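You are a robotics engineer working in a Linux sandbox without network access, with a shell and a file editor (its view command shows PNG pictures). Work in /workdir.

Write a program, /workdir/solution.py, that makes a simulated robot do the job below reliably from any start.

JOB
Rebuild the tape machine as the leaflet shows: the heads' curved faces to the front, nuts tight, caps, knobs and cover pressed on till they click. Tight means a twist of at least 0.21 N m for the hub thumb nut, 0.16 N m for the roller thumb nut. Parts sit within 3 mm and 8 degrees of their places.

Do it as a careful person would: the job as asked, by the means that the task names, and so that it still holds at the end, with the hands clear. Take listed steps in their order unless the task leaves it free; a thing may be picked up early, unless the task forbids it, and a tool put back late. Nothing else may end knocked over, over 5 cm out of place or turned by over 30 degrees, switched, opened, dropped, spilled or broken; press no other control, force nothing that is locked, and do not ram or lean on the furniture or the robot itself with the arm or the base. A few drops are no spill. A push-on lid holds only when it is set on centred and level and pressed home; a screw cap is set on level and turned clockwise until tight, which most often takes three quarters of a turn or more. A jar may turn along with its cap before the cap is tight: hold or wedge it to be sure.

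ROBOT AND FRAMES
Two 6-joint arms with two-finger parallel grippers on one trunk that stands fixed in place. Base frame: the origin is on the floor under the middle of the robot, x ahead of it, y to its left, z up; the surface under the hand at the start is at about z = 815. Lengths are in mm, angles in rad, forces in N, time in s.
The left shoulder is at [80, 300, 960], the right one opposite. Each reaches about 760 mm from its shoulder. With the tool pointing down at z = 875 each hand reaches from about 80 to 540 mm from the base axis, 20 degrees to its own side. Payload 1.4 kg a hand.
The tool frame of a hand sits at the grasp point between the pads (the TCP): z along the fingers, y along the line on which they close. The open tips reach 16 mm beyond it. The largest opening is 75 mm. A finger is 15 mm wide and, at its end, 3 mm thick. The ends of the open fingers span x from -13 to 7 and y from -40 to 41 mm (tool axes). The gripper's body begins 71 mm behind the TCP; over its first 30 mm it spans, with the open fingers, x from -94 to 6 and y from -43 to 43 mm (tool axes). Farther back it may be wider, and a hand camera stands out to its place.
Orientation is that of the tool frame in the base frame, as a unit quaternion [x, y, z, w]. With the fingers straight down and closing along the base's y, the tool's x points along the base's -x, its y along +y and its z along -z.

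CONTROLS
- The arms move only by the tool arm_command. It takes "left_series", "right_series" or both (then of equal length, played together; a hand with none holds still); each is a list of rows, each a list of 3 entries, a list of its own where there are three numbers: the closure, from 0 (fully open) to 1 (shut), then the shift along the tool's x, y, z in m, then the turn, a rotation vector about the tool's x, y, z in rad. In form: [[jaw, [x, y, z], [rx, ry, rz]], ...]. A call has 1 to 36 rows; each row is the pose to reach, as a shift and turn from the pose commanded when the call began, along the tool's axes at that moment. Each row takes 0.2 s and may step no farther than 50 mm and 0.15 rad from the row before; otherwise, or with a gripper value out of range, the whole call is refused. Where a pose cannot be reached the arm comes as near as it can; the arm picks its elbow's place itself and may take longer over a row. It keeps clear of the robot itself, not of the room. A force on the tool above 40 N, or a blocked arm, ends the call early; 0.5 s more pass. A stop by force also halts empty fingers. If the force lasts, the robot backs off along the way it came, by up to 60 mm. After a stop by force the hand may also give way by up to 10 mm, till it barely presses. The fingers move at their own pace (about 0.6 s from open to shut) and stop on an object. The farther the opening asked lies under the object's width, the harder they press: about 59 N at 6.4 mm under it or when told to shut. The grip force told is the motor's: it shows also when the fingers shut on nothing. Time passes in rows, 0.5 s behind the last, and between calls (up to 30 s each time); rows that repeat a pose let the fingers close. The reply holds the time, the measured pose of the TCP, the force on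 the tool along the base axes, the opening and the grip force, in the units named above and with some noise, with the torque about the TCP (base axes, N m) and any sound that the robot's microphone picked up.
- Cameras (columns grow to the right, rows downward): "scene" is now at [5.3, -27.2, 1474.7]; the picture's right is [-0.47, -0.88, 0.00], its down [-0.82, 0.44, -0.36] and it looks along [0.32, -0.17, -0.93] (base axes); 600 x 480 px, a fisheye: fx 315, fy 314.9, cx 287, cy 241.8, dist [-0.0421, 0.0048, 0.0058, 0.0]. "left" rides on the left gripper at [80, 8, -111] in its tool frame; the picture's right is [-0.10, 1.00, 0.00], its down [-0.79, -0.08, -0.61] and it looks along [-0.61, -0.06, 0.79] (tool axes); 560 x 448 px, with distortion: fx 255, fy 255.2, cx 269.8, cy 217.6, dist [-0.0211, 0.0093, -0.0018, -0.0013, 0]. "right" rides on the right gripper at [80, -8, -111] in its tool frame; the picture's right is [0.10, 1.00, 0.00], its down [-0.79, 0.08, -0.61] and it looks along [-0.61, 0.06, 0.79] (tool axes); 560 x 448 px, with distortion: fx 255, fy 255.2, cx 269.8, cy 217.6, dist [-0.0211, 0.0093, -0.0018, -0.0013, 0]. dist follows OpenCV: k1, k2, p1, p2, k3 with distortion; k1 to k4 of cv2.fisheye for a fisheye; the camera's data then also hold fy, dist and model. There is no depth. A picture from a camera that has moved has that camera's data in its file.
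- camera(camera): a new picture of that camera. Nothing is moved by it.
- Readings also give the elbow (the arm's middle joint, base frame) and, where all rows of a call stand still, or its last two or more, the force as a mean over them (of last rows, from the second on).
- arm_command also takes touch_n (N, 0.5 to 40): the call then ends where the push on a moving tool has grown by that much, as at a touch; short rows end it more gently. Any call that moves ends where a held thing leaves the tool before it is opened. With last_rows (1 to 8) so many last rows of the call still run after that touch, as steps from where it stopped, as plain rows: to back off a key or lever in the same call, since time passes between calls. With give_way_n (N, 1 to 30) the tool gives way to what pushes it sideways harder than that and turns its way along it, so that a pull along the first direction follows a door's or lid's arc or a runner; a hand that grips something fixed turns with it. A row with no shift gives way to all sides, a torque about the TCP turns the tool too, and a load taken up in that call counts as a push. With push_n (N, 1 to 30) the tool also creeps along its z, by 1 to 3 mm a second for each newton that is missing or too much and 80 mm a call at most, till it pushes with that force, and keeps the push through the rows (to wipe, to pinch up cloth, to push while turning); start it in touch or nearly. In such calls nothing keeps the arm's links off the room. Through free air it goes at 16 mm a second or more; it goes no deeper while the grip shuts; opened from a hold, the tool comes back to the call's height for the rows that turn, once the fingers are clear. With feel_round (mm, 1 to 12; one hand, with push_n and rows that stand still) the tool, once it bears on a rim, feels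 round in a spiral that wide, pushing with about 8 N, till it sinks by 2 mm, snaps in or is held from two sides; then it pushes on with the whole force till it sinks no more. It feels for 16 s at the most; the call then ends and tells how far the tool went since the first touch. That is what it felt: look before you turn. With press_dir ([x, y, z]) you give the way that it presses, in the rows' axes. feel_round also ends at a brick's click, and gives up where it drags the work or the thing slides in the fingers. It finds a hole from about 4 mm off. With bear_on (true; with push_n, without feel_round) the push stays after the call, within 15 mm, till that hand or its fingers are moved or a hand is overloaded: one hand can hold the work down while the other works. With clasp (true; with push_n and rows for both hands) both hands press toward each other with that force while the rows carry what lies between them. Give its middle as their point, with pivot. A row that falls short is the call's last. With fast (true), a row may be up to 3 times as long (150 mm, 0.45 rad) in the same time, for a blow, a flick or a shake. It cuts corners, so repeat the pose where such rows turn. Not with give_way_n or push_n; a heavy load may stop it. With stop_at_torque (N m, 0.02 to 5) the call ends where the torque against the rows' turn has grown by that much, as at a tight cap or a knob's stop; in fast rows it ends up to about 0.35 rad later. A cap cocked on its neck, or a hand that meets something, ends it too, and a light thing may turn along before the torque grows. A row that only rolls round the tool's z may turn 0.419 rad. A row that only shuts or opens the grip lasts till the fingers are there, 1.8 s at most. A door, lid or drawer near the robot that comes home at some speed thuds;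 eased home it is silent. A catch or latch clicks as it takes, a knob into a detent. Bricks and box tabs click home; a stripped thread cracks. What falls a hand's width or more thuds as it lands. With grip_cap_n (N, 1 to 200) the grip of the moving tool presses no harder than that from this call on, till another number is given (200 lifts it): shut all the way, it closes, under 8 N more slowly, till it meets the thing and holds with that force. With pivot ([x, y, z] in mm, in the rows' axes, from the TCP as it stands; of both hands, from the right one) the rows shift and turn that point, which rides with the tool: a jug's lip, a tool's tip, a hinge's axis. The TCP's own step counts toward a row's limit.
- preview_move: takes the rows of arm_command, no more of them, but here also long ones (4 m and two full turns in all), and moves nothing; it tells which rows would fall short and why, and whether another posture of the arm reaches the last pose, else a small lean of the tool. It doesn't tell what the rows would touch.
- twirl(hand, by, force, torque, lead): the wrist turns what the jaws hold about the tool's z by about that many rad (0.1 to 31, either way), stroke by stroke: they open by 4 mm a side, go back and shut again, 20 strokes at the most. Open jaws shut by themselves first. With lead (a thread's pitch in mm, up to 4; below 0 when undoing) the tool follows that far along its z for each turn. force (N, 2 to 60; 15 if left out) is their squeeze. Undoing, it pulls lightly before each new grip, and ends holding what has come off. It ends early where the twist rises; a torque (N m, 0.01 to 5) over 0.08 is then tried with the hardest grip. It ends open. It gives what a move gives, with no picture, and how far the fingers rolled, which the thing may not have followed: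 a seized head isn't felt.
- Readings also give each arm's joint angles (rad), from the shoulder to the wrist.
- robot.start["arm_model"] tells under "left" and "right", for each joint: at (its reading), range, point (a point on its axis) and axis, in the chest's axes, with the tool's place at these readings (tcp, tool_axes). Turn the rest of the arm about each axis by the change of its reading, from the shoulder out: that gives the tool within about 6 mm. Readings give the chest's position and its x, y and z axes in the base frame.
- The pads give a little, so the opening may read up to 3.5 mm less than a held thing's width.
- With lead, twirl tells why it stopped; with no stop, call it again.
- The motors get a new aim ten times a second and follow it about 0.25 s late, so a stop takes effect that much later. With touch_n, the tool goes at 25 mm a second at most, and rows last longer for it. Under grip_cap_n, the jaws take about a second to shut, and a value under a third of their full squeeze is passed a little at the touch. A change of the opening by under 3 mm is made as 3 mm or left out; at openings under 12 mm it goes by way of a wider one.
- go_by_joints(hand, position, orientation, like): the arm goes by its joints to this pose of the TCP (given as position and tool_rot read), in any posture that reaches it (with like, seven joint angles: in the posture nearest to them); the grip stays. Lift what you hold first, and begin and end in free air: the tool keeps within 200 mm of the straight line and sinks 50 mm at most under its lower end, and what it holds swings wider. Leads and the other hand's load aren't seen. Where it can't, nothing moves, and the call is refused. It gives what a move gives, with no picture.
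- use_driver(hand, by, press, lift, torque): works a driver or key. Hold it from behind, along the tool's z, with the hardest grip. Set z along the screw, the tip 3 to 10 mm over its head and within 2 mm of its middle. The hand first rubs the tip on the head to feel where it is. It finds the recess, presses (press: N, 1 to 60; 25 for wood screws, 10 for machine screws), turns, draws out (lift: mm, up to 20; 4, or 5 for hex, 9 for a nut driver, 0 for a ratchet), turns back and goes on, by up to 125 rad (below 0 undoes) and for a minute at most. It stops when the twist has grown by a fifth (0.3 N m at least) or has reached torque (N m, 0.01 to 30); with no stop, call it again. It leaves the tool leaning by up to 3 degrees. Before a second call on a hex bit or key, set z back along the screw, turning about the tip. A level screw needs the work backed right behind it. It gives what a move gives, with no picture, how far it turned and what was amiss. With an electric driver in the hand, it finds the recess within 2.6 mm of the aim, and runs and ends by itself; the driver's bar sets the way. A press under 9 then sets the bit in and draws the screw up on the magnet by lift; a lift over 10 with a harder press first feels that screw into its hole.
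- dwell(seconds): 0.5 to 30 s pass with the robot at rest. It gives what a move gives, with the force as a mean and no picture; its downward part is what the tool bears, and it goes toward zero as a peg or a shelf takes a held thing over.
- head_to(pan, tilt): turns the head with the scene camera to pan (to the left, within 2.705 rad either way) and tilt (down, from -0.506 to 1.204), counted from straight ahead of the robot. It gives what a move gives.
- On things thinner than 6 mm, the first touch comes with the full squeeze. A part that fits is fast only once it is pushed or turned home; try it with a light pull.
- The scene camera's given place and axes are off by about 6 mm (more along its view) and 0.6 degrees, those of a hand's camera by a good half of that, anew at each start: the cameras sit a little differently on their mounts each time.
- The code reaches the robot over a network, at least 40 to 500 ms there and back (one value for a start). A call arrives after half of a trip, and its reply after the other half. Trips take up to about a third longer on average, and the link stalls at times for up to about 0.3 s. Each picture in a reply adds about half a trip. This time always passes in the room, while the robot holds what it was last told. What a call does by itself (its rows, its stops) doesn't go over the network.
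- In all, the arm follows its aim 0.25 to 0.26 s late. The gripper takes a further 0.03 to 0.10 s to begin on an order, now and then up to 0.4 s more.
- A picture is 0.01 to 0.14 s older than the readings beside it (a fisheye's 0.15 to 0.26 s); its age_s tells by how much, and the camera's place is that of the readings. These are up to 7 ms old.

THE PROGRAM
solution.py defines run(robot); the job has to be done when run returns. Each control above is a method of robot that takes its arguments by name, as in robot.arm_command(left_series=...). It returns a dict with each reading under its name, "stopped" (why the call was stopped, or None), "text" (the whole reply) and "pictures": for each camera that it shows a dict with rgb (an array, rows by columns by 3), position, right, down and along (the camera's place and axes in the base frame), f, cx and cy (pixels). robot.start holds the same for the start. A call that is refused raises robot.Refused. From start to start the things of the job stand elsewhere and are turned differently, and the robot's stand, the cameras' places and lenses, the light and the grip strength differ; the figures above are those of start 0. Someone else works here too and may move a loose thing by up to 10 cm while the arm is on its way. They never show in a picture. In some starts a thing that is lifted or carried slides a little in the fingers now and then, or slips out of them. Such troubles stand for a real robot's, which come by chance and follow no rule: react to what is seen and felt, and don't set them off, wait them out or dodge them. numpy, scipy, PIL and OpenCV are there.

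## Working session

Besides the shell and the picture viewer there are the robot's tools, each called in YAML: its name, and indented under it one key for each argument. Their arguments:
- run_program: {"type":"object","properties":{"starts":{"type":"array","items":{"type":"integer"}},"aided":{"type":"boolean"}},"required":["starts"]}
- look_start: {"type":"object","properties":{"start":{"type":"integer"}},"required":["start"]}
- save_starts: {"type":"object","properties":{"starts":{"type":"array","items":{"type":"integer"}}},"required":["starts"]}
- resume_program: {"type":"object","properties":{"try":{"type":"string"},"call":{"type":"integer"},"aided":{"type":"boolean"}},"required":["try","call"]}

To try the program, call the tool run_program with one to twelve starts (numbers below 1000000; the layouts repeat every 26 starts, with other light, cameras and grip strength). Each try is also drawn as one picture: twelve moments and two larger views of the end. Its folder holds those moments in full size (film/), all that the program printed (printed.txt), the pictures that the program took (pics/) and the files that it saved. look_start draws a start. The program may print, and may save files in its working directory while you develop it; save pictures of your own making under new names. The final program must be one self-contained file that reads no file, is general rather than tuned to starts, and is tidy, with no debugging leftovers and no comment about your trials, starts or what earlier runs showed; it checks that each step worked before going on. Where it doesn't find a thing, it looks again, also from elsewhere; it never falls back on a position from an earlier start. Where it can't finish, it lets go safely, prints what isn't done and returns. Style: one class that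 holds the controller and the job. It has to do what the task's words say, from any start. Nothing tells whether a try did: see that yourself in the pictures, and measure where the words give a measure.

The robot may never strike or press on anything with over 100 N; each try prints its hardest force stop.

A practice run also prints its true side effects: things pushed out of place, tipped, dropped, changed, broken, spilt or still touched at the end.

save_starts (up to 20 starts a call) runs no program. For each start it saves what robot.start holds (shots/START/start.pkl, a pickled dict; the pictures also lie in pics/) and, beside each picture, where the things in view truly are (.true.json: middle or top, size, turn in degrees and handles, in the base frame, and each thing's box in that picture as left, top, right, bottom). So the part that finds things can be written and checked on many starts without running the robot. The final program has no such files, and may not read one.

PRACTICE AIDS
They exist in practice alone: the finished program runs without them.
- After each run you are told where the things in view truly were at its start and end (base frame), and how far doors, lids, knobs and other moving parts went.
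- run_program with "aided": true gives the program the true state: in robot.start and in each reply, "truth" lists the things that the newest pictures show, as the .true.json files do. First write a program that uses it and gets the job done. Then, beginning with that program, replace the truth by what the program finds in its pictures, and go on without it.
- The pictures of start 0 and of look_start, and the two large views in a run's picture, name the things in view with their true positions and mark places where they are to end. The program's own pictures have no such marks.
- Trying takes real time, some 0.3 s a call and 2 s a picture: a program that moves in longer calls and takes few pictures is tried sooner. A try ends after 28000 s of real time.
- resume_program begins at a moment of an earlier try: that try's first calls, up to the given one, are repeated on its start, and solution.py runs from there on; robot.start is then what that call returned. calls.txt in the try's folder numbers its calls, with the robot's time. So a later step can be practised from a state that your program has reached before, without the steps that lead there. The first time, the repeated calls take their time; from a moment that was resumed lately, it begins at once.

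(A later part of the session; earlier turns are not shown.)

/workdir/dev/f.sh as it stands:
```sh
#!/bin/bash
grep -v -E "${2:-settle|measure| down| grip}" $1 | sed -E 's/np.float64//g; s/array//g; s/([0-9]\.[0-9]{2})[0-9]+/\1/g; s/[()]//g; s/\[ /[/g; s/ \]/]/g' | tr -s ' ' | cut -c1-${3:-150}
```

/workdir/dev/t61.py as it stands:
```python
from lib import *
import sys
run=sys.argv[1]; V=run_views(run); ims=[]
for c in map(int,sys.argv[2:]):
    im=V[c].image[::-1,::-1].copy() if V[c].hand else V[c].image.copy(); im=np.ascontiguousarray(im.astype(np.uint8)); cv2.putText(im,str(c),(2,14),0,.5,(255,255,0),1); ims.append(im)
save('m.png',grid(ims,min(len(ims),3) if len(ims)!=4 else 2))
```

run_program:
  starts: [53,57,58,61,62,63,69,70,71,73,75,77]
  aided: true

```text
start 53: the program ran to its end; ended at 1741 s after 682 calls; force stops 0; side effects: none; picture: runs/028_start53/film.png
truly, at the start (base frame, mm): reel table middle [314.0, 97.0, 747.0], turned 26.0 degrees; hub adaptor middle [698.0, 139.0, 753.0], turned -23.0 degrees; guide roller middle [342.0, -13.0, 750.0], turned -95.0 degrees; reel table middle [654.0, -186.0, 747.0], turned -106.0 degrees; hub adaptor middle [655.0, -319.0, 753.0], turned -74.0 degrees; guide roller middle [329.0, -713.0, 750.0], turned -53.0 degrees; erase head middle [414.0, 71.0, 751.0], turned -78.0 degrees; record head middle [300.0, -79.0, 751.0], turned -91.0 degrees; playback head middle [542.0, -44.0, 751.0], turned -84.0 degrees; capstan sleeve middle [533.0, 237.0, 752.0], turned 85.0 degrees; pinch roller middle [429.0, -526.0, 750.0], turned -41.0 degrees; hub thumb nut middle [418.0, -56.0, 748.0], turned -118.0 degrees; roller cap middle [521.0, 141.0, 747.0], turned -51.0 degrees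; level knob middle [448.0, 167.0, 750.0], turned -7.0 degrees; hub thumb nut middle [616.0, -487.0, 748.0], turned -77.0 degrees; roller cap middle [541.0, -747.0, 747.0], turned 154.0 degrees
truly, at the end (base frame, mm): reel table middle [530.0, -163.0, 822.0], turned -13.0 degrees; hub adaptor middle [448.0, -167.0, 828.0], turned -58.0 degrees; guide roller middle [430.0, -122.0, 825.0], turned -118.0 degrees; reel table middle [530.0, -393.0, 822.0], turned 154.0 degrees; hub adaptor middle [530.0, -393.0, 842.0], turned -83.0 degrees; guide roller middle [430.0, -433.0, 825.0], turned -47.0 degrees; erase head middle [433.0, -244.0, 831.0], turned -90.0 degrees; pinch roller middle [409.0, -372.0, 825.0], turned -49.0 degrees; hub thumb nut middle [418.0, -56.0, 748.0], turned -118.0 degrees; roller cap middle [430.0, -123.0, 843.0], turned -81.0 degrees; level knob middle [377.0, -153.0, 827.0], turned -37.0 degrees; hub thumb nut middle [357.0, 40.0, 748.0], turned 11.0 degrees; level knob middle [377.0, -208.0, 827.0], turned 156.0 degrees; head cover middle [435.0, -278.0, 832.0], turned -90.0 degrees; roller thumb nut middle [409.0, -372.0, 843.0], turned -43.0 degrees; tape machine deck record key middle [349.0, -419.0, 785.0], slid to -0.0 (shut 0.0, open 2.0)
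truly, parts that move: tape machine deck record key slides from 0 (shut) to 2 (open) mm: -0 at the start, -0 to -0 on the way, -0 at the end
FAILED hub adaptor no hub adaptor was found

start 57: the program ran to its end; ended at 2001 s after 621 calls; force stops 0; side effects: tm guide on the floor; picture: runs/028_start57/film.png
truly, at the start (base frame, mm): reel table middle [568.0, 401.0, 747.0], turned -30.0 degrees; hub adaptor middle [268.0, 631.0, 753.0], turned 153.0 degrees; guide roller middle [471.0, 645.0, 750.0], turned -2.0 degrees; reel table middle [548.0, -230.0, 747.0], turned 47.0 degrees; hub adaptor middle [270.0, 50.0, 753.0], turned 11.0 degrees; erase head middle [358.0, 484.0, 751.0], turned -103.0 degrees; record head middle [246.0, 303.0, 751.0], turned -150.0 degrees; playback head middle [308.0, 390.0, 751.0], turned -105.0 degrees; capstan sleeve middle [290.0, 560.0, 752.0], turned -124.0 degrees; pinch roller middle [446.0, -302.0, 750.0], turned 168.0 degrees; hub thumb nut middle [456.0, 393.0, 748.0], turned -100.0 degrees; level knob middle [422.0, 544.0, 750.0], turned -30.0 degrees; hub thumb nut middle [515.0, -105.0, 748.0], turned -83.0 degrees; roller cap middle [445.0, -228.0, 747.0], turned 136.0 degrees; level knob middle [370.0, -246.0, 750.0], turned -73.0 degrees; head cover middle [267.0, -148.0, 757.0], turned 41.0 degrees
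truly, at the end (base frame, mm): reel table middle [480.0, 287.0, 822.0], turned -60.0 degrees; hub adaptor middle [480.0, 288.0, 842.0], turned 93.0 degrees; guide roller middle [380.0, 327.0, 825.0], turned -41.0 degrees; reel table middle [480.0, 57.0, 822.0], turned 85.0 degrees; hub adaptor middle [480.0, 57.0, 842.0], turned -25.0 degrees; guide roller middle [918.0, -563.0, 14.0], turned 54.0 degrees; capstan sleeve middle [397.0, 84.0, 827.0], turned -177.0 degrees; pinch roller middle [359.0, 78.0, 825.0], turned -137.0 degrees; hub thumb nut middle [480.0, 287.0, 863.0], turned 71.0 degrees; roller cap middle [544.0, 481.0, 747.0], turned -94.0 degrees; level knob middle [327.0, 297.0, 827.0], turned -68.0 degrees; hub thumb nut middle [480.0, 57.0, 863.0], turned -66.0 degrees; roller cap middle [445.0, -228.0, 747.0], turned 136.0 degrees; level knob middle [327.0, 242.0, 827.0], turned -29.0 degrees; head cover middle [385.0, 172.0, 832.0], turned 90.0 degrees; roller thumb nut middle [359.0, 78.0, 843.0], turned -98.0 degrees
truly, parts that move: tape machine deck record key slides from 0 (shut) to 2 (open) mm: -0 at the start, -0 to -0 on the way, -0 at the end; tape machine deck rewind key slides from 0 (shut) to 2 (open) mm: -0 at the start, -0 to -0 on the way, -0 at the end; tape machine deck play key slides from 0 (shut) to 2 (open) mm: -0 at the start, -0 to -0 on the way, -0 at the end; tape machine deck stop key slides from 0 (shut) to 2 (open) mm: -0 at the start, -0 to -0 on the way, -0 at the end
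FAILED guide roller no guide roller was found

start 58: the program ran to its end; ended at 1532 s after 513 calls; force stops 0; side effects: none; picture: runs/028_start58/film.png
truly, at the start (base frame, mm): reel table middle [382.0, 550.0, 747.0], turned 102.0 degrees; hub adaptor middle [491.0, 333.0, 753.0], turned 11.0 degrees; guide roller middle [473.0, 419.0, 750.0], turned 137.0 degrees; reel table middle [227.0, -393.0, 747.0], turned -157.0 degrees; hub adaptor middle [582.0, -369.0, 753.0], turned -22.0 degrees; guide roller middle [562.0, -289.0, 750.0], turned 170.0 degrees; erase head middle [252.0, 345.0, 751.0], turned -102.0 degrees; record head middle [222.0, 195.0, 751.0], turned -98.0 degrees; playback head middle [250.0, 265.0, 751.0], turned -75.0 degrees; capstan sleeve middle [528.0, 270.0, 752.0], turned 118.0 degrees; hub thumb nut middle [337.0, 254.0, 748.0], turned -69.0 degrees; roller cap middle [419.0, 325.0, 747.0], turned 8.0 degrees; level knob middle [288.0, 422.0, 750.0], turned -66.0 degrees; hub thumb nut middle [288.0, -238.0, 748.0], turned -2.0 degrees; roller cap middle [301.0, -339.0, 747.0], turned -101.0 degrees; level knob middle [371.0, -313.0, 750.0], turned 39.0 degrees
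truly, at the end (base frame, mm): reel table middle [430.0, 137.0, 822.0], turned 35.0 degrees; hub adaptor middle [430.0, 137.0, 842.0], turned -18.0 degrees; guide roller middle [330.0, 177.0, 825.0], turned 92.0 degrees; reel table middle [430.0, -93.0, 822.0], turned -14.0 degrees; hub adaptor middle [430.0, -93.0, 842.0], turned 15.0 degrees; guide roller middle [330.0, -133.0, 825.0], turned -161.0 degrees; erase head middle [333.0, 56.0, 831.0], turned -91.0 degrees; pinch roller middle [309.0, -72.0, 825.0], turned 10.0 degrees; hub thumb nut middle [430.0, 137.0, 863.0], turned 149.0 degrees; roller cap middle [330.0, 177.0, 843.0], turned -22.0 degrees; level knob middle [277.0, 147.0, 827.0], turned -134.0 degrees; hub thumb nut middle [430.0, -93.0, 863.0], turned 35.0 degrees; roller cap middle [330.0, -133.0, 843.0], turned -64.0 degrees; level knob middle [277.0, 92.0, 827.0], turned 99.0 degrees; head cover middle [335.0, 22.0, 832.0], turned -91.0 degrees; roller thumb nut middle [309.0, -72.0, 843.0], turned -66.0 degrees

start 61: the program ran to its end; ended at 2395 s after 975 calls; force stops 0; side effects: none; picture: runs/028_start61/film.png
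truly, at the start (base frame, mm): reel table middle [492.0, 503.0, 747.0], turned -26.0 degrees; hub adaptor middle [634.0, 248.0, 753.0], turned 143.0 degrees; hub adaptor middle [420.0, -561.0, 753.0], turned 176.0 degrees; guide roller middle [729.0, -244.0, 750.0], turned 28.0 degrees; record head middle [379.0, 218.0, 751.0], turned -71.0 degrees; playback head middle [446.0, 206.0, 751.0], turned -69.0 degrees; capstan sleeve middle [366.0, 136.0, 752.0], turned -43.0 degrees; pinch roller middle [581.0, -488.0, 750.0], turned -163.0 degrees; hub thumb nut middle [433.0, 273.0, 748.0], turned 122.0 degrees; level knob middle [385.0, 363.0, 750.0], turned -148.0 degrees; hub thumb nut middle [471.0, -270.0, 748.0], turned 29.0 degrees; roller cap middle [540.0, -350.0, 747.0], turned 90.0 degrees; level knob middle [461.0, -407.0, 750.0], turned -70.0 degrees; head cover middle [397.0, -384.0, 757.0], turned -90.0 degrees; roller thumb nut middle [485.0, -341.0, 748.0], turned -20.0 degrees; tape machine deck rewind key middle [399.0, -73.0, 785.0], slid to -0.0 (shut 0.0, open 2.0)
truly, at the end (base frame, mm): reel table middle [580.0, 88.0, 822.0], turned -70.0 degrees; hub adaptor middle [580.0, 87.0, 842.0], turned 128.0 degrees; guide roller middle [480.0, -183.0, 825.0], turned -117.0 degrees; reel table middle [580.0, -143.0, 822.0], turned 77.0 degrees; hub adaptor middle [580.0, -143.0, 842.0], turned -132.0 degrees; guide roller middle [481.0, 127.0, 825.0], turned 60.0 degrees; capstan sleeve middle [497.0, -116.0, 827.0], turned -28.0 degrees; pinch roller middle [459.0, -122.0, 825.0], turned -118.0 degrees; hub thumb nut middle [580.0, 87.0, 863.0], turned 87.0 degrees; roller cap middle [480.0, 127.0, 843.0], turned 166.0 degrees; level knob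 middle [427.0, 97.0, 827.0], turned 174.0 degrees; hub thumb nut middle [580.0, -143.0, 863.0], turned -25.0 degrees; roller cap middle [480.0, -183.0, 843.0], turned 104.0 degrees; level knob middle [427.0, 42.0, 827.0], turned -10.0 degrees; head cover middle [485.0, -28.0, 832.0], turned -89.0 degrees; roller thumb nut middle [459.0, -122.0, 843.0], turned 9.0 degrees
truly, parts that move: tape machine deck rewind key slides from 0 (shut) to 2 (open) mm: -0 at the start, -0 to -0 on the way, -0 at the end; tape machine deck record key slides from 0 (shut) to 2 (open) mm: -0 at the start, -0 to -0 on the way, -0 at the end; tape machine deck stop key slides from 0 (shut) to 2 (open) mm: -0 at the start, -0 to -0 on the way, -0 at the end

start 62: the program ran to its end; ended at 1404 s after 538 calls; force stops 0; side effects: none; picture: runs/028_start62/film.png
truly, at the start (base frame, mm): reel table middle [476.0, 362.0, 747.0], turned 176.0 degrees; hub adaptor middle [502.0, 479.0, 753.0], turned 61.0 degrees; guide roller middle [320.0, 586.0, 750.0], turned -69.0 degrees; reel table middle [516.0, -294.0, 747.0], turned 92.0 degrees; hub adaptor middle [486.0, -182.0, 753.0], turned -170.0 degrees; guide roller middle [230.0, 61.0, 750.0], turned -57.0 degrees; erase head middle [299.0, 423.0, 751.0], turned -89.0 degrees; record head middle [230.0, 379.0, 751.0], turned -96.0 degrees; playback head middle [284.0, 353.0, 751.0], turned -56.0 degrees; capstan sleeve middle [374.0, 300.0, 752.0], turned -120.0 degrees; pinch roller middle [324.0, -402.0, 750.0], turned 70.0 degrees; hub thumb nut middle [331.0, 291.0, 748.0], turned -93.0 degrees; roller cap middle [413.0, 492.0, 747.0], turned 66.0 degrees; level knob middle [235.0, 459.0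, 750.0], turned 169.0 degrees; hub thumb nut middle [370.0, -154.0, 748.0], turned -104.0 degrees; roller cap middle [476.0, -354.0, 747.0], turned -87.0 degrees
truly, at the end (base frame, mm): reel table middle [430.0, 187.0, 822.0], turned 169.0 degrees; hub adaptor middle [430.0, 187.0, 842.0], turned 24.0 degrees; guide roller middle [330.0, 227.0, 825.0], turned -137.0 degrees; reel table middle [430.0, -43.0, 822.0], turned 129.0 degrees; hub adaptor middle [430.0, -42.0, 842.0], turned -96.0 degrees; guide roller middle [330.0, -83.0, 825.0], turned 0.0 degrees; capstan sleeve middle [347.0, -16.0, 827.0], turned 163.0 degrees; pinch roller middle [309.0, -22.0, 825.0], turned 137.0 degrees; hub thumb nut middle [430.0, 187.0, 863.0], turned -124.0 degrees; roller cap middle [330.0, 227.0, 843.0], turned 21.0 degrees; level knob middle [277.0, 197.0, 827.0], turned 94.0 degrees; hub thumb nut middle [430.0, -43.0, 863.0], turned 80.0 degrees; roller cap middle [330.0, -83.0, 843.0], turned -40.0 degrees; level knob middle [277.0, 142.0, 827.0], turned 50.0 degrees; head cover middle [335.0, 72.0, 832.0], turned 90.0 degrees; roller thumb nut middle [309.0, -22.0, 843.0], turned 9.0 degrees

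start 63: the program ran to its end; ended at 1319 s after 546 calls; force stops 0; side effects: none; picture: runs/028_start63/film.png
truly, at the start (base frame, mm): reel table middle [609.0, 82.0, 747.0], turned -127.0 degrees; hub adaptor middle [507.0, 495.0, 753.0], turned 86.0 degrees; guide roller middle [615.0, 236.0, 750.0], turned 136.0 degrees; reel table middle [565.0, -336.0, 747.0], turned -137.0 degrees; hub adaptor middle [525.0, -466.0, 753.0], turned 99.0 degrees; guide roller middle [394.0, -468.0, 750.0], turned 0.0 degrees; erase head middle [305.0, 238.0, 751.0], turned -79.0 degrees; record head middle [394.0, 335.0, 751.0], turned -41.0 degrees; playback head middle [238.0, 250.0, 751.0], turned -89.0 degrees; capstan sleeve middle [329.0, 380.0, 752.0], turned 131.0 degrees; pinch roller middle [599.0, -34.0, 750.0], turned 171.0 degrees; hub thumb nut middle [360.0, 253.0, 748.0], turned -102.0 degrees; roller cap middle [517.0, 382.0, 747.0], turned -116.0 degrees; level knob middle [349.0, 302.0, 750.0], turned -85.0 degrees; hub thumb nut middle [420.0, -243.0, 748.0], turned -75.0 degrees; roller cap middle [377.0, -383.0, 747.0], turned 165.0 degrees
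truly, at the end (base frame, mm): reel table middle [480.0, 137.0, 822.0], turned -142.0 degrees; hub adaptor middle [480.0, 137.0, 842.0], turned 41.0 degrees; guide roller middle [380.0, 177.0, 825.0], turned 121.0 degrees; reel table middle [480.0, -93.0, 822.0], turned -108.0 degrees; hub adaptor middle [480.0, -93.0, 842.0], turned 146.0 degrees; guide roller middle [380.0, -133.0, 825.0], turned 52.0 degrees; capstan sleeve middle [397.0, -66.0, 827.0], turned 70.0 degrees; pinch roller middle [599.0, -34.0, 750.0], turned 171.0 degrees; hub thumb nut middle [480.0, 137.0, 863.0], turned -98.0 degrees; roller cap middle [380.0, 177.0, 843.0], turned -146.0 degrees; level knob middle [327.0, 147.0, 827.0], turned -115.0 degrees; hub thumb nut middle [480.0, -93.0, 863.0], turned -67.0 degrees; roller cap middle [380.0, -133.0, 843.0], turned -157.0 degrees; level knob middle [327.0, 92.0, 827.0], turned 157.0 degrees; head cover middle [385.0, 22.0, 832.0], turned -90.0 degrees; roller thumb nut middle [482.0, -316.0, 748.0], turned -29.0 degrees
FAILED pinch roller a pinch roller could not be fitted

start 69: the program ran to its end; ended at 1555 s after 558 calls; force stops 0; side effects: none; picture: runs/028_start69/film.png
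truly, at the start (base frame, mm): reel table middle [656.0, 255.0, 747.0], turned -16.0 degrees; hub adaptor middle [343.0, 573.0, 753.0], turned 75.0 degrees; guide roller middle [469.0, 640.0, 750.0], turned -107.0 degrees; reel table middle [615.0, -159.0, 747.0], turned 132.0 degrees; hub adaptor middle [347.0, -389.0, 753.0], turned 112.0 degrees; guide roller middle [656.0, -279.0, 750.0], turned 16.0 degrees; erase head middle [352.0, 446.0, 751.0], turned 14.0 degrees; record head middle [428.0, 465.0, 751.0], turned -109.0 degrees; playback head middle [400.0, 396.0, 751.0], turned -110.0 degrees; capstan sleeve middle [311.0, 325.0, 752.0], turned 117.0 degrees; pinch roller middle [591.0, -332.0, 750.0], turned -114.0 degrees; hub thumb nut middle [508.0, 406.0, 748.0], turned -72.0 degrees; roller cap middle [404.0, 522.0, 747.0], turned -79.0 degrees; level knob middle [307.0, 496.0, 750.0], turned -118.0 degrees; hub thumb nut middle [419.0, -158.0, 748.0], turned -90.0 degrees; roller cap middle [437.0, -268.0, 747.0], turned -107.0 degrees
truly, at the end (base frame, mm): reel table middle [530.0, 237.0, 822.0], turned -47.0 degrees; hub adaptor middle [531.0, 237.0, 842.0], turned -18.0 degrees; guide roller middle [430.0, 277.0, 825.0], turned -145.0 degrees; reel table middle [530.0, 7.0, 822.0], turned 145.0 degrees; hub adaptor middle [530.0, 7.0, 842.0], turned 157.0 degrees; guide roller middle [430.0, -33.0, 825.0], turned 53.0 degrees; capstan sleeve middle [447.0, 34.0, 827.0], turned 125.0 degrees; pinch roller middle [409.0, 28.0, 825.0], turned -70.0 degrees; hub thumb nut middle [530.0, 237.0, 863.0], turned -106.0 degrees; roller cap middle [430.0, 277.0, 843.0], turned -123.0 degrees; level knob middle [377.0, 247.0, 827.0], turned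 -164.0 degrees; hub thumb nut middle [530.0, 7.0, 863.0], turned -105.0 degrees; roller cap middle [430.0, -33.0, 843.0], turned -76.0 degrees; level knob middle [377.0, 192.0, 827.0], turned -65.0 degrees; head cover middle [435.0, 122.0, 832.0], turned -90.0 degrees; roller thumb nut middle [409.0, 28.0, 843.0], turned -55.0 degrees

start 70: the program ran to its end; ended at 1283 s after 469 calls; force stops 0; side effects: none; picture: runs/028_start70/film.png
truly, at the start (base frame, mm): reel table middle [628.0, 219.0, 747.0], turned 68.0 degrees; hub adaptor middle [655.0, 367.0, 753.0], turned 44.0 degrees; reel table middle [636.0, 74.0, 747.0], turned 148.0 degrees; hub adaptor middle [625.0, -377.0, 753.0], turned -13.0 degrees; guide roller middle [482.0, -321.0, 750.0], turned -170.0 degrees; erase head middle [283.0, 388.0, 751.0], turned 166.0 degrees; record head middle [259.0, 261.0, 751.0], turned 101.0 degrees; playback head middle [388.0, 305.0, 751.0], turned -98.0 degrees; capstan sleeve middle [548.0, 549.0, 752.0], turned 8.0 degrees; pinch roller middle [396.0, -397.0, 750.0], turned 32.0 degrees; hub thumb nut middle [496.0, 367.0, 748.0], turned -11.0 degrees; roller cap middle [443.0, 432.0, 747.0], turned -118.0 degrees; level knob middle [340.0, 375.0, 750.0], turned 17.0 degrees; hub thumb nut middle [504.0, -179.0, 748.0], turned -53.0 degrees; level knob middle [370.0, -256.0, 750.0], turned -83.0 degrees; head cover middle [281.0, -218.0, 757.0], turned -73.0 degrees
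truly, at the end (base frame, mm): reel table middle [480.0, 187.0, 822.0], turned 91.0 degrees; hub adaptor middle [480.0, 187.0, 842.0], turned 22.0 degrees; guide roller middle [380.0, 227.0, 825.0], turned -161.0 degrees; reel table middle [480.0, -43.0, 822.0], turned -167.0 degrees; hub adaptor middle [480.0, -43.0, 842.0], turned 31.0 degrees; guide roller middle [380.0, -83.0, 825.0], turned -132.0 degrees; capstan sleeve middle [397.0, -16.0, 827.0], turned -98.0 degrees; pinch roller middle [359.0, -22.0, 825.0], turned 84.0 degrees; hub thumb nut middle [480.0, 187.0, 863.0], turned -51.0 degrees; roller cap middle [380.0, 227.0, 843.0], turned -149.0 degrees; level knob middle [327.0, 197.0, 827.0], turned -21.0 degrees; hub thumb nut middle [480.0, -43.0, 863.0], turned -110.0 degrees; roller cap middle [380.0, -83.0, 843.0], turned 131.0 degrees; level knob middle [327.0, 142.0, 827.0], turned -31.0 degrees; head cover middle [385.0, 72.0, 832.0], turned -90.0 degrees; roller thumb nut middle [359.0, -22.0, 843.0], turned 51.0 degrees

start 71: the program ran to its end; ended at 1615 s after 587 calls; force stops 0; side effects: none; picture: runs/028_start71/film.png
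truly, at the start (base frame, mm): reel table middle [648.0, 383.0, 747.0], turned -49.0 degrees; hub adaptor middle [492.0, 577.0, 753.0], turned 0.0 degrees; guide roller middle [417.0, 688.0, 750.0], turned 16.0 degrees; reel table middle [655.0, 70.0, 747.0], turned 64.0 degrees; hub adaptor middle [315.0, 98.0, 753.0], turned -153.0 degrees; guide roller middle [334.0, -174.0, 750.0], turned 141.0 degrees; erase head middle [422.0, 534.0, 751.0], turned -116.0 degrees; record head middle [319.0, 529.0, 751.0], turned -75.0 degrees; playback head middle [348.0, 461.0, 751.0], turned 159.0 degrees; capstan sleeve middle [304.0, 617.0, 752.0], turned 147.0 degrees; level knob middle [364.0, 581.0, 750.0], turned -71.0 degrees; hub thumb nut middle [584.0, -75.0, 748.0], turned -125.0 degrees; roller cap middle [570.0, -147.0, 747.0], turned -53.0 degrees; level knob middle [430.0, -175.0, 750.0], turned -92.0 degrees; head cover middle [367.0, -97.0, 757.0], turned -164.0 degrees; roller thumb nut middle [487.0, -112.0, 748.0], turned -96.0 degrees
truly, at the end (base frame, mm): reel table middle [530.0, 337.0, 822.0], turned -54.0 degrees; hub adaptor middle [530.0, 337.0, 842.0], turned -30.0 degrees; guide roller middle [429.0, 377.0, 825.0], turned -24.0 degrees; reel table middle [530.0, 107.0, 822.0], turned 68.0 degrees; hub adaptor middle [530.0, 107.0, 842.0], turned -176.0 degrees; guide roller middle [430.0, 67.0, 825.0], turned 164.0 degrees; capstan sleeve middle [447.0, 134.0, 827.0], turned 72.0 degrees; pinch roller middle [409.0, 128.0, 825.0], turned 27.0 degrees; hub thumb nut middle [530.0, 337.0, 863.0], turned 16.0 degrees; roller cap middle [430.0, 377.0, 843.0], turned -141.0 degrees; level knob middle [377.0, 347.0, 827.0], turned -100.0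 degrees; hub thumb nut middle [530.0, 107.0, 863.0], turned -138.0 degrees; roller cap middle [430.0, 67.0, 843.0], turned -25.0 degrees; level knob middle [377.0, 292.0, 827.0], turned -46.0 degrees; head cover middle [435.0, 222.0, 832.0], turned -90.0 degrees; roller thumb nut middle [409.0, 128.0, 843.0], turned -66.0 degrees
truly, parts that move: tape machine deck rewind key slides from 0 (shut) to 2 (open) mm: -0 at the start, -0 to -0 on the way, -0 at the end; tape machine deck record key slides from 0 (shut) to 2 (open) mm: -0 at the start, -0 to -0 on the way, -0 at the end

start 73: the program ran to its end; ended at 1831 s after 689 calls; force stops 0; side effects: none; picture: runs/028_start73/film.png
truly, at the start (base frame, mm): reel table middle [504.0, 239.0, 747.0], turned 118.0 degrees; hub adaptor middle [287.0, 164.0, 753.0], turned 31.0 degrees; guide roller middle [480.0, 12.0, 750.0], turned -44.0 degrees; reel table middle [606.0, -545.0, 747.0], turned 113.0 degrees; guide roller middle [309.0, -602.0, 750.0], turned -58.0 degrees; erase head middle [306.0, 90.0, 751.0], turned 155.0 degrees; record head middle [422.0, 106.0, 751.0], turned -106.0 degrees; playback head middle [323.0, -5.0, 751.0], turned -88.0 degrees; capstan sleeve middle [294.0, -195.0, 752.0], turned 80.0 degrees; pinch roller middle [389.0, -479.0, 750.0], turned -113.0 degrees; roller cap middle [420.0, 235.0, 747.0], turned -72.0 degrees; level knob middle [389.0, 180.0, 750.0], turned -107.0 degrees; hub thumb nut middle [519.0, -477.0, 748.0], turned -109.0 degrees; roller cap middle [346.0, -689.0, 747.0], turned -118.0 degrees; level knob middle [277.0, -661.0, 750.0], turned 98.0 degrees; head cover middle [279.0, -496.0, 757.0], turned -109.0 degrees
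truly, at the end (base frame, mm): reel table middle [480.0, -113.0, 822.0], turned 88.0 degrees; hub adaptor middle [480.0, -113.0, 842.0], turned -7.0 degrees; guide roller middle [380.0, -74.0, 825.0], turned -7.0 degrees; reel table middle [480.0, -343.0, 822.0], turned -160.0 degrees; hub adaptor middle [480.0, -343.0, 842.0], turned -107.0 degrees; guide roller middle [380.0, -383.0, 825.0], turned -21.0 degrees; erase head middle [382.0, -194.0, 831.0], turned -89.0 degrees; pinch roller middle [359.0, -322.0, 825.0], turned -66.0 degrees; hub thumb nut middle [480.0, -113.0, 863.0], turned 97.0 degrees; roller cap middle [380.0, -73.0, 843.0], turned -111.0 degrees; level knob middle [327.0, -103.0, 827.0], turned -144.0 degrees; hub thumb nut middle [480.0, -343.0, 863.0], turned -122.0 degrees; roller cap middle [380.0, -383.0, 843.0], turned -73.0 degrees; level knob middle [327.0, -158.0, 827.0], turned -165.0 degrees; head cover middle [385.0, -228.0, 832.0], turned 90.0 degrees; roller thumb nut middle [359.0, -322.0, 843.0], turned -82.0 degrees
truly, parts that move: tape machine deck record key slides from 0 (shut) to 2 (open) mm: -0 at the start, -0 to -0 on the way, -0 at the end; tape machine deck play key slides from 0 (shut) to 2 (open) mm: -0 at the start, -0 to -0 on the way, -0 at the end; tape machine deck rewind key slides from 0 (shut) to 2 (open) mm: -0 at the start, -0 to -0 on the way, -0 at the end

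start 75: the program ran to its end; ended at 1749 s after 583 calls; force stops 0; side effects: none; picture: runs/028_start75/film.png
truly, at the start (base frame, mm): reel table middle [364.0, 139.0, 747.0], turned 111.0 degrees; hub adaptor middle [372.0, 255.0, 753.0], turned -168.0 degrees; guide roller middle [796.0, 403.0, 750.0], turned -179.0 degrees; reel table middle [711.0, 91.0, 747.0], turned 130.0 degrees; hub adaptor middle [385.0, -363.0, 753.0], turned -63.0 degrees; guide roller middle [549.0, -385.0, 750.0], turned -14.0 degrees; erase head middle [359.0, 395.0, 751.0], turned -86.0 degrees; record head middle [374.0, 346.0, 751.0], turned -106.0 degrees; playback head middle [466.0, 358.0, 751.0], turned -71.0 degrees; pinch roller middle [709.0, -417.0, 750.0], turned 149.0 degrees; hub thumb nut middle [545.0, 390.0, 748.0], turned -63.0 degrees; level knob middle [422.0, 469.0, 750.0], turned -15.0 degrees; hub thumb nut middle [634.0, -197.0, 748.0], turned -118.0 degrees; roller cap middle [510.0, -307.0, 747.0], turned 19.0 degrees; level knob middle [556.0, -242.0, 750.0], turned -84.0 degrees; head cover middle [399.0, -259.0, 757.0], turned -91.0 degrees
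truly, at the end (base frame, mm): reel table middle [580.0, -44.0, 822.0], turned 136.0 degrees; hub adaptor middle [580.0, 187.0, 842.0], turned -175.0 degrees; guide roller middle [480.0, 227.0, 825.0], turned 166.0 degrees; reel table middle [580.0, 187.0, 822.0], turned 106.0 degrees; hub adaptor middle [580.0, -43.0, 842.0], turned -34.0 degrees; guide roller middle [480.0, -83.0, 825.0], turned 15.0 degrees; capstan sleeve middle [497.0, -16.0, 827.0], turned -178.0 degrees; pinch roller middle [459.0, -22.0, 825.0], turned 172.0 degrees; hub thumb nut middle [580.0, 187.0, 863.0], turned -95.0 degrees; roller cap middle [480.0, 227.0, 843.0], turned -170.0 degrees; level knob middle [427.0, 197.0, 827.0], turned -67.0 degrees; hub thumb nut middle [580.0, -43.0, 863.0], turned -118.0 degrees; roller cap middle [480.0, -83.0, 843.0], turned 40.0 degrees; level knob middle [427.0, 142.0, 827.0], turned -39.0 degrees; head cover middle [485.0, 72.0, 832.0], turned -90.0 degrees; roller thumb nut middle [459.0, -22.0, 843.0], turned 40.0 degrees

start 77: the program ran to its end; ended at 2601 s after 1084 calls; force stops 0; side effects: tm record head is still touched; picture: runs/028_start77/film.png
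truly, at the start (base frame, mm): reel table middle [528.0, 603.0, 747.0], turned 18.0 degrees; hub adaptor middle [548.0, 348.0, 753.0], turned 19.0 degrees; guide roller middle [427.0, 414.0, 750.0], turned -126.0 degrees; reel table middle [544.0, -129.0, 747.0], turned -85.0 degrees; hub adaptor middle [601.0, -337.0, 753.0], turned 65.0 degrees; guide roller middle [380.0, -370.0, 750.0], turned -46.0 degrees; erase head middle [356.0, 489.0, 751.0], turned -57.0 degrees; record head middle [245.0, 438.0, 751.0], turned 150.0 degrees; playback head middle [415.0, 338.0, 751.0], turned -76.0 degrees; capstan sleeve middle [193.0, 264.0, 752.0], turned 79.0 degrees; pinch roller middle [233.0, 137.0, 750.0], turned -156.0 degrees; hub thumb nut middle [366.0, 375.0, 748.0], turned -107.0 degrees; roller cap middle [487.0, 485.0, 747.0], turned -92.0 degrees; level knob middle [425.0, 551.0, 750.0], turned -76.0 degrees; hub thumb nut middle [410.0, -179.0, 748.0], turned -105.0 degrees; roller cap middle [490.0, -263.0, 747.0], turned -49.0 degrees
truly, at the end (base frame, mm): reel table middle [544.0, -129.0, 747.0], turned -85.0 degrees; hub adaptor middle [601.0, -337.0, 753.0], turned 65.0 degrees; guide roller middle [380.0, -370.0, 750.0], turned -46.0 degrees; erase head middle [332.0, 156.0, 831.0], turned -90.0 degrees; record head middle [333.0, 123.0, 840.0], turned -164.0 degrees; pinch roller middle [231.0, -126.0, 750.0], turned -168.0 degrees; hub thumb nut middle [366.0, 375.0, 748.0], turned -107.0 degrees; hub thumb nut middle [410.0, -179.0, 748.0], turned -105.0 degrees; roller cap middle [490.0, -263.0, 747.0], turned -49.0 degrees; level knob middle [349.0, -228.0, 750.0], turned -135.0 degrees; head cover middle [325.0, 423.0, 757.0],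 turned 83.0 degrees; roller thumb nut middle [345.0, -106.0, 748.0], turned -95.0 degrees; leaflet middle [718.0, 52.0, 873.0], turned -86.0 degrees
```

```bash
cd /workdir/dev; for n in 53 57 58 61 62 63 69 70 71 73 75 77; do echo "-- $n: $(grep -E '^READY' ../runs/028_start$n/out.txt | cut -c1-100)"; grep -E 'TROUBLE' ../runs/028_start$n/out.txt | sed -E 's/ +TROUBLE //' | awk '{t=$1; $1=""; c[$0]++; if(!($0 in f)) f[$0]=t} END{for(k in c) print "   ",c[k]"x",f[k],substr(k,1,110)}'; done; tail -1 ../runs/028_start53/out.txt
```

```text
-- 53: READY 337.2 1 MISS reel table[180  92]; MISS hub thumb nut[ 142 -209]; off head cover 13; EXTRA hub 
    1x 1164.8  what the fingers met is not as wide as the hub adaptor
    1x 185.7  what the fingers met is not as wide as the reel table
-- 57: READY 451.4 5 MISS hub adaptor[-154 -122]; MISS head cover[-157 -320]; EXTRA head cover[ -19 -277]; 
    1x 133.2  what the fingers met is not as wide as the hub adaptor
    1x 999.2  stopped in row 3 (left hand): the held thing left the tool; the commanded pose is now the measured one
    1x 856.0  no hand could take hold of the head cover
    5x 246.6  no hand can take hold of the head cover
-- 58: READY 299.7 6 MISS record head[-152  173]; MISS head cover[-151 -269]; EXTRA head cover[-41 317]; EX
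-- 61: READY 551.3 9 MISS head cover[-127 -356]; MISS reel table[167 -43]; MISS guide roller[149  33]; EXTR
    1x 283.8  the head cover did not come down behind the reel table
-- 62: READY 280.1 10 MISS guide roller[-144  -11]; MISS head cover[-160 -326]; EXTRA guide roller[-144 -27
    1x 764.8  the roller cap did not go onto its post
-- 63: READY 160.3 11 off guide roller 18
    20x 280.1  no hand could take hold of the pinch roller
    2x 803.3  no hand could take hold of the reel table
-- 69: READY 233.5 17 MISS reel table[182 133]; MISS head cover[-146 -263]; EXTRA head cover[-20 441]; EXTR
-- 70: READY 97.3 18 
-- 71: READY 338.6 19 MISS reel table[ 181 -152]; MISS head cover[-107 -319]; MISS reel table[174 161]; MIS
    1x 484.7  the playback head did not go onto its post
-- 73: READY 242.3 21 MISS capstan sleeve[-130   33]; MISS hub thumb nut[176 169]; EXTRA capstan sleeve[-11
    1x 352.3  what the fingers met is not as wide as the playback head
    1x 989.5  stopped in row 10 (right hand): the held thing left the tool; the commanded pose is now the measured one
-- 75: READY 402.4 23 MISS guide roller[272 331]; MISS reel table[187  19]; MISS head cover[-125 -331]; EXT
-- 77: READY 391.5 25 MISS capstan sleeve[-181  142]; MISS pinch roller[-141   15]; MISS head cover[-137 -3
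    17x 559.8  the record head did not go onto its post
    1x 432.3  stopped in row 8 (left hand): the held thing left the tool; the commanded pose is now the measured one
REAL 2308 {'arm_command': 1184, 'head_to': 27, 'dwell': 19, 'camera': 173} cpu 375 sim 1740.5
```

```bash
cd /workdir/dev; ./f.sh ../runs/028_start53/out.txt 'settle|turn|peck|home|push ' 150 | awk '/== hub adaptor/{f=1} f' | head -48; echo; ./f.sh ../runs/028_start63/out.txt 'settle|turn|peck|home| measure| down| grip' 150 | head -24
```

```text
== hub adaptor 1139.2 432 [237. 422.] False 'left', 0.8, 1.6, 'pitch', 0.9, ''
 measure 434 False [2.9 4. 5.2] [-2.6 -2. 3.4 0. 0.] 76 203
 measure 438 False [3.2 4.3 5.3] [-2.7 -2.5 4.6 0. 0.] 86 199
 down [-0.5 0.66 -5.65]
 grip 44.8 38.0 [-3.19 0.58 -3.09]
 TROUBLE 1164.8 what the fingers met is not as wide as the hub adaptor
== hub adaptor 1166.4 443 [179. -39.] True 'right', 8.0, 8.2, 'pitch', 0.4, 'blind'
 measure 445 False [0.9 1.7 1.4] [1.1 -0.7 -0.2 0. -0.] 169 225
 measure 447 True [0.1 0.1 0.1] [0. 0. 0. 0. 0.] 0 0
 measure 450 False [1.1 1.6 1.2] [0. 0. 0. 0. 0.] 0 0
 down [1.05 -0.84 1.78]
 grip 35.3 38.0 [0.41 -0.35 0.63]
 held 453 True [2. -0.4 -0.3] [0.4 1.1 -0. -0.9] 171 209 
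 held 467 True [0.4 0. -1.4] [ 0. -12.5 0. -0.1] 170 211 
 IN hub adaptor 3 sight [0.78 -0.04 -0.63] across [0.13 0.99] middle [1.18 -0.07] landed [0.61 0.67 24.67] top -1.92
 height 479 True 0.2 felt 0.5 [-0.1 0.3] 0.0 159 205 askew [-0.4 0.3 0.6] 159 205 T[1. 0. 0.] 0
 search ['hub adaptor'] 0 3738
== hub adaptor 1265.1 490 [220. 415.] False 'left', 0.6, 1.3, 'pitch', 0.8, ''
 measure 491 False [2.8 3.8 5.] [-1.4 -2.6 2.1 0. 0.] 67 208
 measure 494 False [3. 4.3 5.4] [-6.1 2.4 5.6 0. 0.] 48 203
 down [-1.55 0.32 -6.1]
 grip 36.1 38.0 [-4.75 1.03 -7.19]
 held 497 True [-4.9 0.4 3.8] [3.8 12. -0. 0.5] 74 200 
== hub adaptor 1295.8 500 [-21. 100.] True 'right', 0.0, 0.1, 'pitch', 0.2, ''
 measure 502 True [0.1 0.2 0.1] [1.7 -0.8 -0. -0. -0.] 32 217
 measure 504 True [0.1 0.1 0.1] [-2.3 5.2 -0.1 -0. -0.] 29 224
 measure 506 True [0.1 0.2 0.1] [-3.4 6.7 -0.1 -0. -0.] 58 226
 changed hub adaptor [-21. 100.]
 search ['hub adaptor'] 0 942
 search ['hub adaptor'] 1 171
 search ['hub adaptor'] 2 73
 search ['hub adaptor'] 3 73
 search ['hub adaptor'] 4 73
 search ['hub adaptor'] 5 73
 search ['hub adaptor'] 6 73
 search ['hub adaptor'] 7 73
 search ['hub adaptor'] 8 73
 search ['hub adaptor'] 9 73
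 search ['hub adaptor'] 10 73
 search ['hub adaptor'] 11 73
 search ['hub adaptor'] 12 73
 search ['hub adaptor'] 13 73
 search ['hub adaptor'] 14 89
 search ['hub adaptor'] 15 89
 search ['hub adaptor'] 16 73
 search ['hub adaptor'] 17 73
 search ['hub adaptor'] 18 73
 search ['hub adaptor'] 19 73

== push reel table 100.5 31 [185. 61.] []
== push pinch roller 116.1 34 [172. -56.] []
== push reel table 116.1 34 [185. 61.] []
== push pinch roller 116.1 34 [172. -56.] []
== push reel table 116.1 34 [185. 61.] []
== push pinch roller 116.1 34 [172. -56.] []
== push reel table 116.1 34 [185. 61.] []
== push pinch roller 116.1 34 [172. -56.] []
== push reel table 116.1 34 [185. 61.] []
== push pinch roller 116.1 34 [172. -56.] []
 search ['head cover'] 0 3632
READY 160.3 11 off guide roller 18
== erase head 160.3 40 [-121. 216.] True 'left', 1.0, 3.1, 'pitch', 0.6, ''
 held 48 True [1.2 -0.2 -0.2] [0.5 -0.2 0.4 -0.5] 100 105 
 IN erase head 2 sight [-0.03 -0.91 -0.42] across [1. 0.01] middle [-0.02 -0.63] landed [-0.16 -1.45 0.51] top -0.77
 height 53 True 0.8 felt 1.1 [0.3 -0.2] 0.02 95 105 askew [0.3 0.2 0.9] 95 105 T[1. 0. 0.] 0
== record head 190.7 54 [-26. 317.] True 'left', 3.5, 4.9, 'pitch', 0.0, ''
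 changed record head [-30. 315.]
== record head 196.1 56 [-30. 315.] True 'left', 0.1, 0.2, 'pitch', 0.0, ''
 held 63 True [0.7 -0.2 -0.4] [0. -1.3 -0.7 -0.4] 92 105 
 IN record head 2 sight [-0.03 -0.55 -0.83] across [1. 0.01] middle [-0.07 -1.2] landed [0.29 -0.64 -1.03] top -1.94
 height 68 True 0.4 felt 0.8 [0.3 0.3] 0.0 84 94 askew [0.4 0.8 1.3] 84 94 T[2. 0. 0.] 0
== playback head 224.1 69 [-187. 228.] True 'left', 0.5, 0.6, 'pitch', 0.0, ''
 held 77 True [0.7 -0. -0.3] [0.1 -1.2 -1.5 -0.3] 88 105 
```

```bash
cd /workdir/dev; ./f.sh ../runs/028_start57/out.txt 'settle|turn|peck|home| measure| down| grip|pushed|search|push [0-9]' 150 | head -75 | cut -c1-130
```

```text
== aside hub adaptor 74.5 28 [-155. -123.] 'right', 8.2, 9.6, [ 0., -300., -75.]
 TROUBLE 133.2 what the fingers met is not as wide as the hub adaptor
== push head cover 135.1 41 [-234. 78.] False
== push head cover 135.1 41 [-234. 78.] False
== aside record head 135.1 41 [-178. 130.] 'left', 4.8, 5.4, [-60., 380., -75.]
== push guide roller 203.0 51 [140. 6.] 'left', -0.62, False, [0.13, -0.99], 135, 89, 2.0, [0.09, 0.13, 0.99]
== rake left 203.0 51 [-161. -321. -75.] inf
== aside head cover 203.0 51 [-161. -321.] 'right', 0.0, 0.8, [-20., -280., -75.]
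 held 60 True [0.1 0.1 0.] [-0.6 0.6 -0.1 -0.] 93 100 
== push head cover 246.6 63 [-235. -184.] False
== push guide roller 246.6 63 [140. 6.] 'left', -0.62, False, [0.13, -0.99], 135, 89, 2.0, [0.09, 0.13, 0.99]
== rake left 246.6 63 [-235. -184. -75.] inf
== aside head cover 246.6 63 [-235. -184.] None
 TROUBLE 246.6 no hand can take hold of the head cover
== push head cover 283.1 68 [-235. -184.] False
== aside hub adaptor 283.1 68 [-185. -111.] 'right', 0.0, 0.7, [-140., -340., -75.]
== push head cover 314.8 74 [-234. -103.] False
== push guide roller 314.8 74 [140. 6.] 'left', -0.62, False, [0.13, -0.99], 135, 89, 2.0, [0.09, 0.13, 0.99]
== rake left 314.8 74 [-235. -184. -75.] inf
== aside head cover 314.8 74 [-235. -184.] None
 TROUBLE 314.8 no hand can take hold of the head cover
== push head cover 345.2 76 [-234. -103.] False
== aside hub adaptor 345.2 76 [-184. -114.] 'left', 3.1, 3.6, [-60., 420., -75.]
 held 86 False [0.3 -0.2 -0.3] [-0.2 1.2 0. -0.3] 180 217 
== push head cover 397.7 89 [-235. -184.] False
== push guide roller 397.7 89 [140. 6.] 'left', -0.62, False, [0.13, -0.99], 135, 89, 2.0, [0.09, 0.13, 0.99]
== rake left 397.7 89 [-235. -184. -75.] inf
== aside head cover 397.7 89 [-235. -184.] None
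 TROUBLE 397.7 no hand can take hold of the head cover
== push head cover 412.3 91 [-234. -103.] False
== push head cover 412.3 91 [-235. -184.] False
== push guide roller 412.3 91 [140. 6.] 'left', -0.62, False, [0.13, -0.99], 135, 89, 2.0, [0.09, 0.13, 0.99]
== rake left 412.3 91 [-235. -184. -75.] inf
== aside head cover 412.3 91 [-235. -184.] None
 TROUBLE 412.3 no hand can take hold of the head cover
== push head cover 430.7 93 [-234. -103.] False
== push head cover 430.7 93 [-235. -184.] False
== push guide roller 430.7 93 [140. 6.] 'left', -0.62, False, [0.13, -0.99], 135, 89, 2.0, [0.09, 0.13, 0.99]
== rake left 430.7 93 [-235. -184. -75.] inf
== aside head cover 430.7 93 [-235. -184.] None
 TROUBLE 430.7 no hand can take hold of the head cover
== push head cover 448.4 95 [-234. -103.] False
READY 451.4 5 MISS hub adaptor[-154 -122]; MISS head cover[-157 -320]; EXTRA head cover[-19 -277]; EXTRA hub adaptor[-60 419]; EXT
== erase head 451.4 97 [-61. 311.] True 'left', 0.1, 0.3, 'pitch', -0.1, ''
 changed erase head [-67. 311.]
== erase head 455.0 99 [-67. 311.] True 'left', 0.1, 0.1, 'pitch', 0.0, ''
 held 106 True [-0.7 -0.2 -1.7] [-0. -0.9 0.9 -0.8] 86 95 
 IN erase head 8 sight [0.54 -0.06 -0.84] across [0. 1.] middle [0.76 -0.08] landed [0.54 1.94 -0.05] top -1.22
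 height 117 True 0.0 felt 1.1 [-0.1 0.2] -0.01 86 95 askew [-2. 0.5 3.3] 87 95 T[1. 0. 0.] 0
== record head 498.4 118 [-177. 131.] True 'left', 3.2, 4.6, 'pitch', 0.2, ''
 held 125 True [1. 0. -0.5] [0.3 0.2 1.7 -0.6] 74 95 
 IN record head 6 sight [0.65 -0.05 -0.76] across [0. 1.] middle [1.13 -0.09] landed [1.89 1.52 -0.54] top -1.6
 height 134 True 0.9 felt 1.0 [0.1 0.6] -0.03 96 115 askew [0.5 0.6 0.5] 100 115 T[2. 0. 0.] 0
== playback head 539.6 135 [-116. 218.] True 'left', 4.5, 5.5, 'pitch', -0.4, ''
 held 142 True [-0.1 0.2 -0.7] [-0.5 0.6 0.7 -0.5] 88 105 
 IN playback head 2 sight [0.05 0.17 -0.98] across [-1. 0.] middle [0.07 0.25] landed [-0.15 0.37 -0.15] top -1.03
 height 147 True 4.3 felt 1.0 [-0.3 -0.2] -0.01 79 105 askew [-0.9 0.2 1.8] 80 105 T[1. 0. 0.] 0
== pinch roller 570.6 148 [ 20. -471.] True 'right', 0.2, 1.1, 'pitch', 0.2, ''
 held 156 True [1.6 0.3 -0.4] [-0.2 0.5 -0. -0.6] 110 113 
 IN pinch roller 4 sight [0.36 0.58 -0.74] across [-0.8 0.6] middle [1.08 1.75] landed [1.39 2.56 13.25] top -3.72
 height 163 True -0.5 felt 0.6 [-0.1 0.5] 0.0 89 99 askew [0.6 1.6 -2.2] 89 94 T[1. 0. 0.] 0
== capstan sleeve 608.9 164 [-134. 387.] True 'left', 0.0, 0.0, 'pitch', 0.0, ''
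 held 173 True [-0.1 -0.2 -0.3] [0.3 -0.3 0. -0.1] 52 67 
 IN capstan sleeve 3 sight [0.47 -0.25 -0.85] across [0.38 0.92] middle [1.54 -0.81] landed [0.94 -0.31 8.5] top -3.01
 height 179 True -0.8 felt 0.5 [0.2 0.2] -0.0 55 67 askew [0.4 0.1 -1.1] 55 67 T[1. 0. 0.] 0
== roller thumb nut 649.9 180 [-54. -351.] True 'right', 0.0, 0.1, 'pitch', 0.2, ''
 held 189 True [-12.6 -0.3 -1.] [-0. -0.3 -0. 0.4] 54 63 
 IN roller thumb nut 2 sight [0.32 0.53 -0.79] across [-0.8 0.6] middle [0.32 0.54] landed [-0.04 0.84 7.46] top -0.77
 height 193 True 7.3 felt 8.2 [-0. 0.2] 0.0 64 64 askew [0.2 0.5 6.8] 64 64 T[1. 0. 8.] 0
 arc right 2.75 0.2 7.3
 height 223 True 1.0 felt 0.0 [-0.2 -0.3] -0.0 63 64 askew [-0.6 -0.3 1.6] 63 64 T[1. 0. 0.] 0
== head cover 841.5 236 [-235. -184.] True None
 TROUBLE 856.0 no hand could take hold of the head cover
== head cover 858.0 242 [-19. -276.] True 'left', 0.5, 0.8, 'pitch', -0.3, ''
 held 252 True [0.3 0.1 0.6] [0.3 -0.1 -0.4 0.3] 47 74 
```

```bash
cd /workdir/dev; export OMP_NUM_THREADS=1; python3 t61.py 028_start53 434 438 497 506; ./f.sh ../runs/028_start57/out.txt 'settle|turn|peck|home| measure|pushed|search|push [0-9]' 150 | awk '/== guide roller/{f=1} f' | head -14;  ./f.sh ../runs/028_start77/out.txt 'settle|turn| measure|pushed|search|push [0-9]' 150 | awk '/== erase head/{f=1} f' | head -56 | grep -v peck
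```

```text
== guide roller 917.3 267 [47. 477.] True 'left', 0.4, 1.3, 'pitch', 0.4, ''
 down [-2.39 1.6 -2.64]
 grip 26.6 28.0 [-0.7 1.4 2.12]
 held 274 True [0.9 0.2 -0.] [-0.5 0.6 0. -0.3] 108 131 
 IN guide roller 5 sight [0.81 -0.05 -0.58] across [-0. 1.] middle [0.54 -0.04] landed [0.13 1.53 23.8] top -0.7
 height 283 True -0.7 felt 0.3 [0.1 0.2] -0.0 97 122 askew [0.5 0.2 -1.] 96 122 T[1. 0. 0.] 0
== guide roller 954.3 284 [140. 6.] True 'left', 14.7, 14.8, 'pitch', 0.3, 'blind'
 down [-3.09 0.56 -6.78]
 grip 23.4 28.0 [-2.34 1.38 -0.47]
 held 295 True [-1.1 0.6 0.3] [-0.4 -0.5 -0. 0.5] 108 133 
FAILED guide roller no guide roller was found
== reel table 1417.8 423 [-249. -585.] True 'right', 1.8, 4.8, 'pitch', -0.6, ''
 changed reel table [-249. -585.]
== reel table 1431.5 429 [124. -402.] True 'right', 0.5, 1.9, 'pitch', 0.5, ''
== erase head 391.5 117 [-19. 364.] True 'left', 0.0, 0.1, 'pitch', 0.0, ''
 down [-1.08 0.79 -2.09]
 grip 23.3 24.0 [0.19 -0.18 1. ]
 held 124 True [0.4 0.5 -0.1] [-0.3 -0.2 -0.6 -0.1] 68 95 
 IN erase head 2 sight [0.53 -0.05 -0.85] across [0.01 1. ] middle [0.81 -0.08] landed [1.28 0.27 -0.01] top -1.15
 home [0. 0.1 1.14] [1.1 -0.5 6.7]
 height 129 True 0.4 felt 1.1 [0. -0.1] -0.01 83 95 askew [-0.5 -0. 1.2] 84 95 T[1. 0. 0.] 0
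== record head 416.9 130 [-129. 313.] True 'left', 3.3, 3.9, 'pitch', -0.4, ''
 down [0.5 0.56 -2.95]
 grip 22.0 23.0 [0.45 0.45 0.2]
== record head 445.4 149 [-148. 395.] True 'left', 0.1, 0.2, 'pitch', 0.0, ''
 down [-0.7 -1.44 -0.63]
 grip 22.1 23.0 [0.6 0.77 0.93]
 held 157 True [-0.4 -0. 0.2] [-0.2 0.1 -1.1 0.2] 75 105 
 held 171 True [-0.1 -0.2 1.] [-0.2 0.1 -1.8 0.5] 75 105 
 held 185 True [-0. -0.1 0.6] [-0.2 0.3 -1.4 0.3] 77 105 
 TROUBLE 559.8 the record head did not go onto its post
 held 200 True [0.4 0.6 0.4] [-0.5 0.5 4.7 0.1] 78 105 
```

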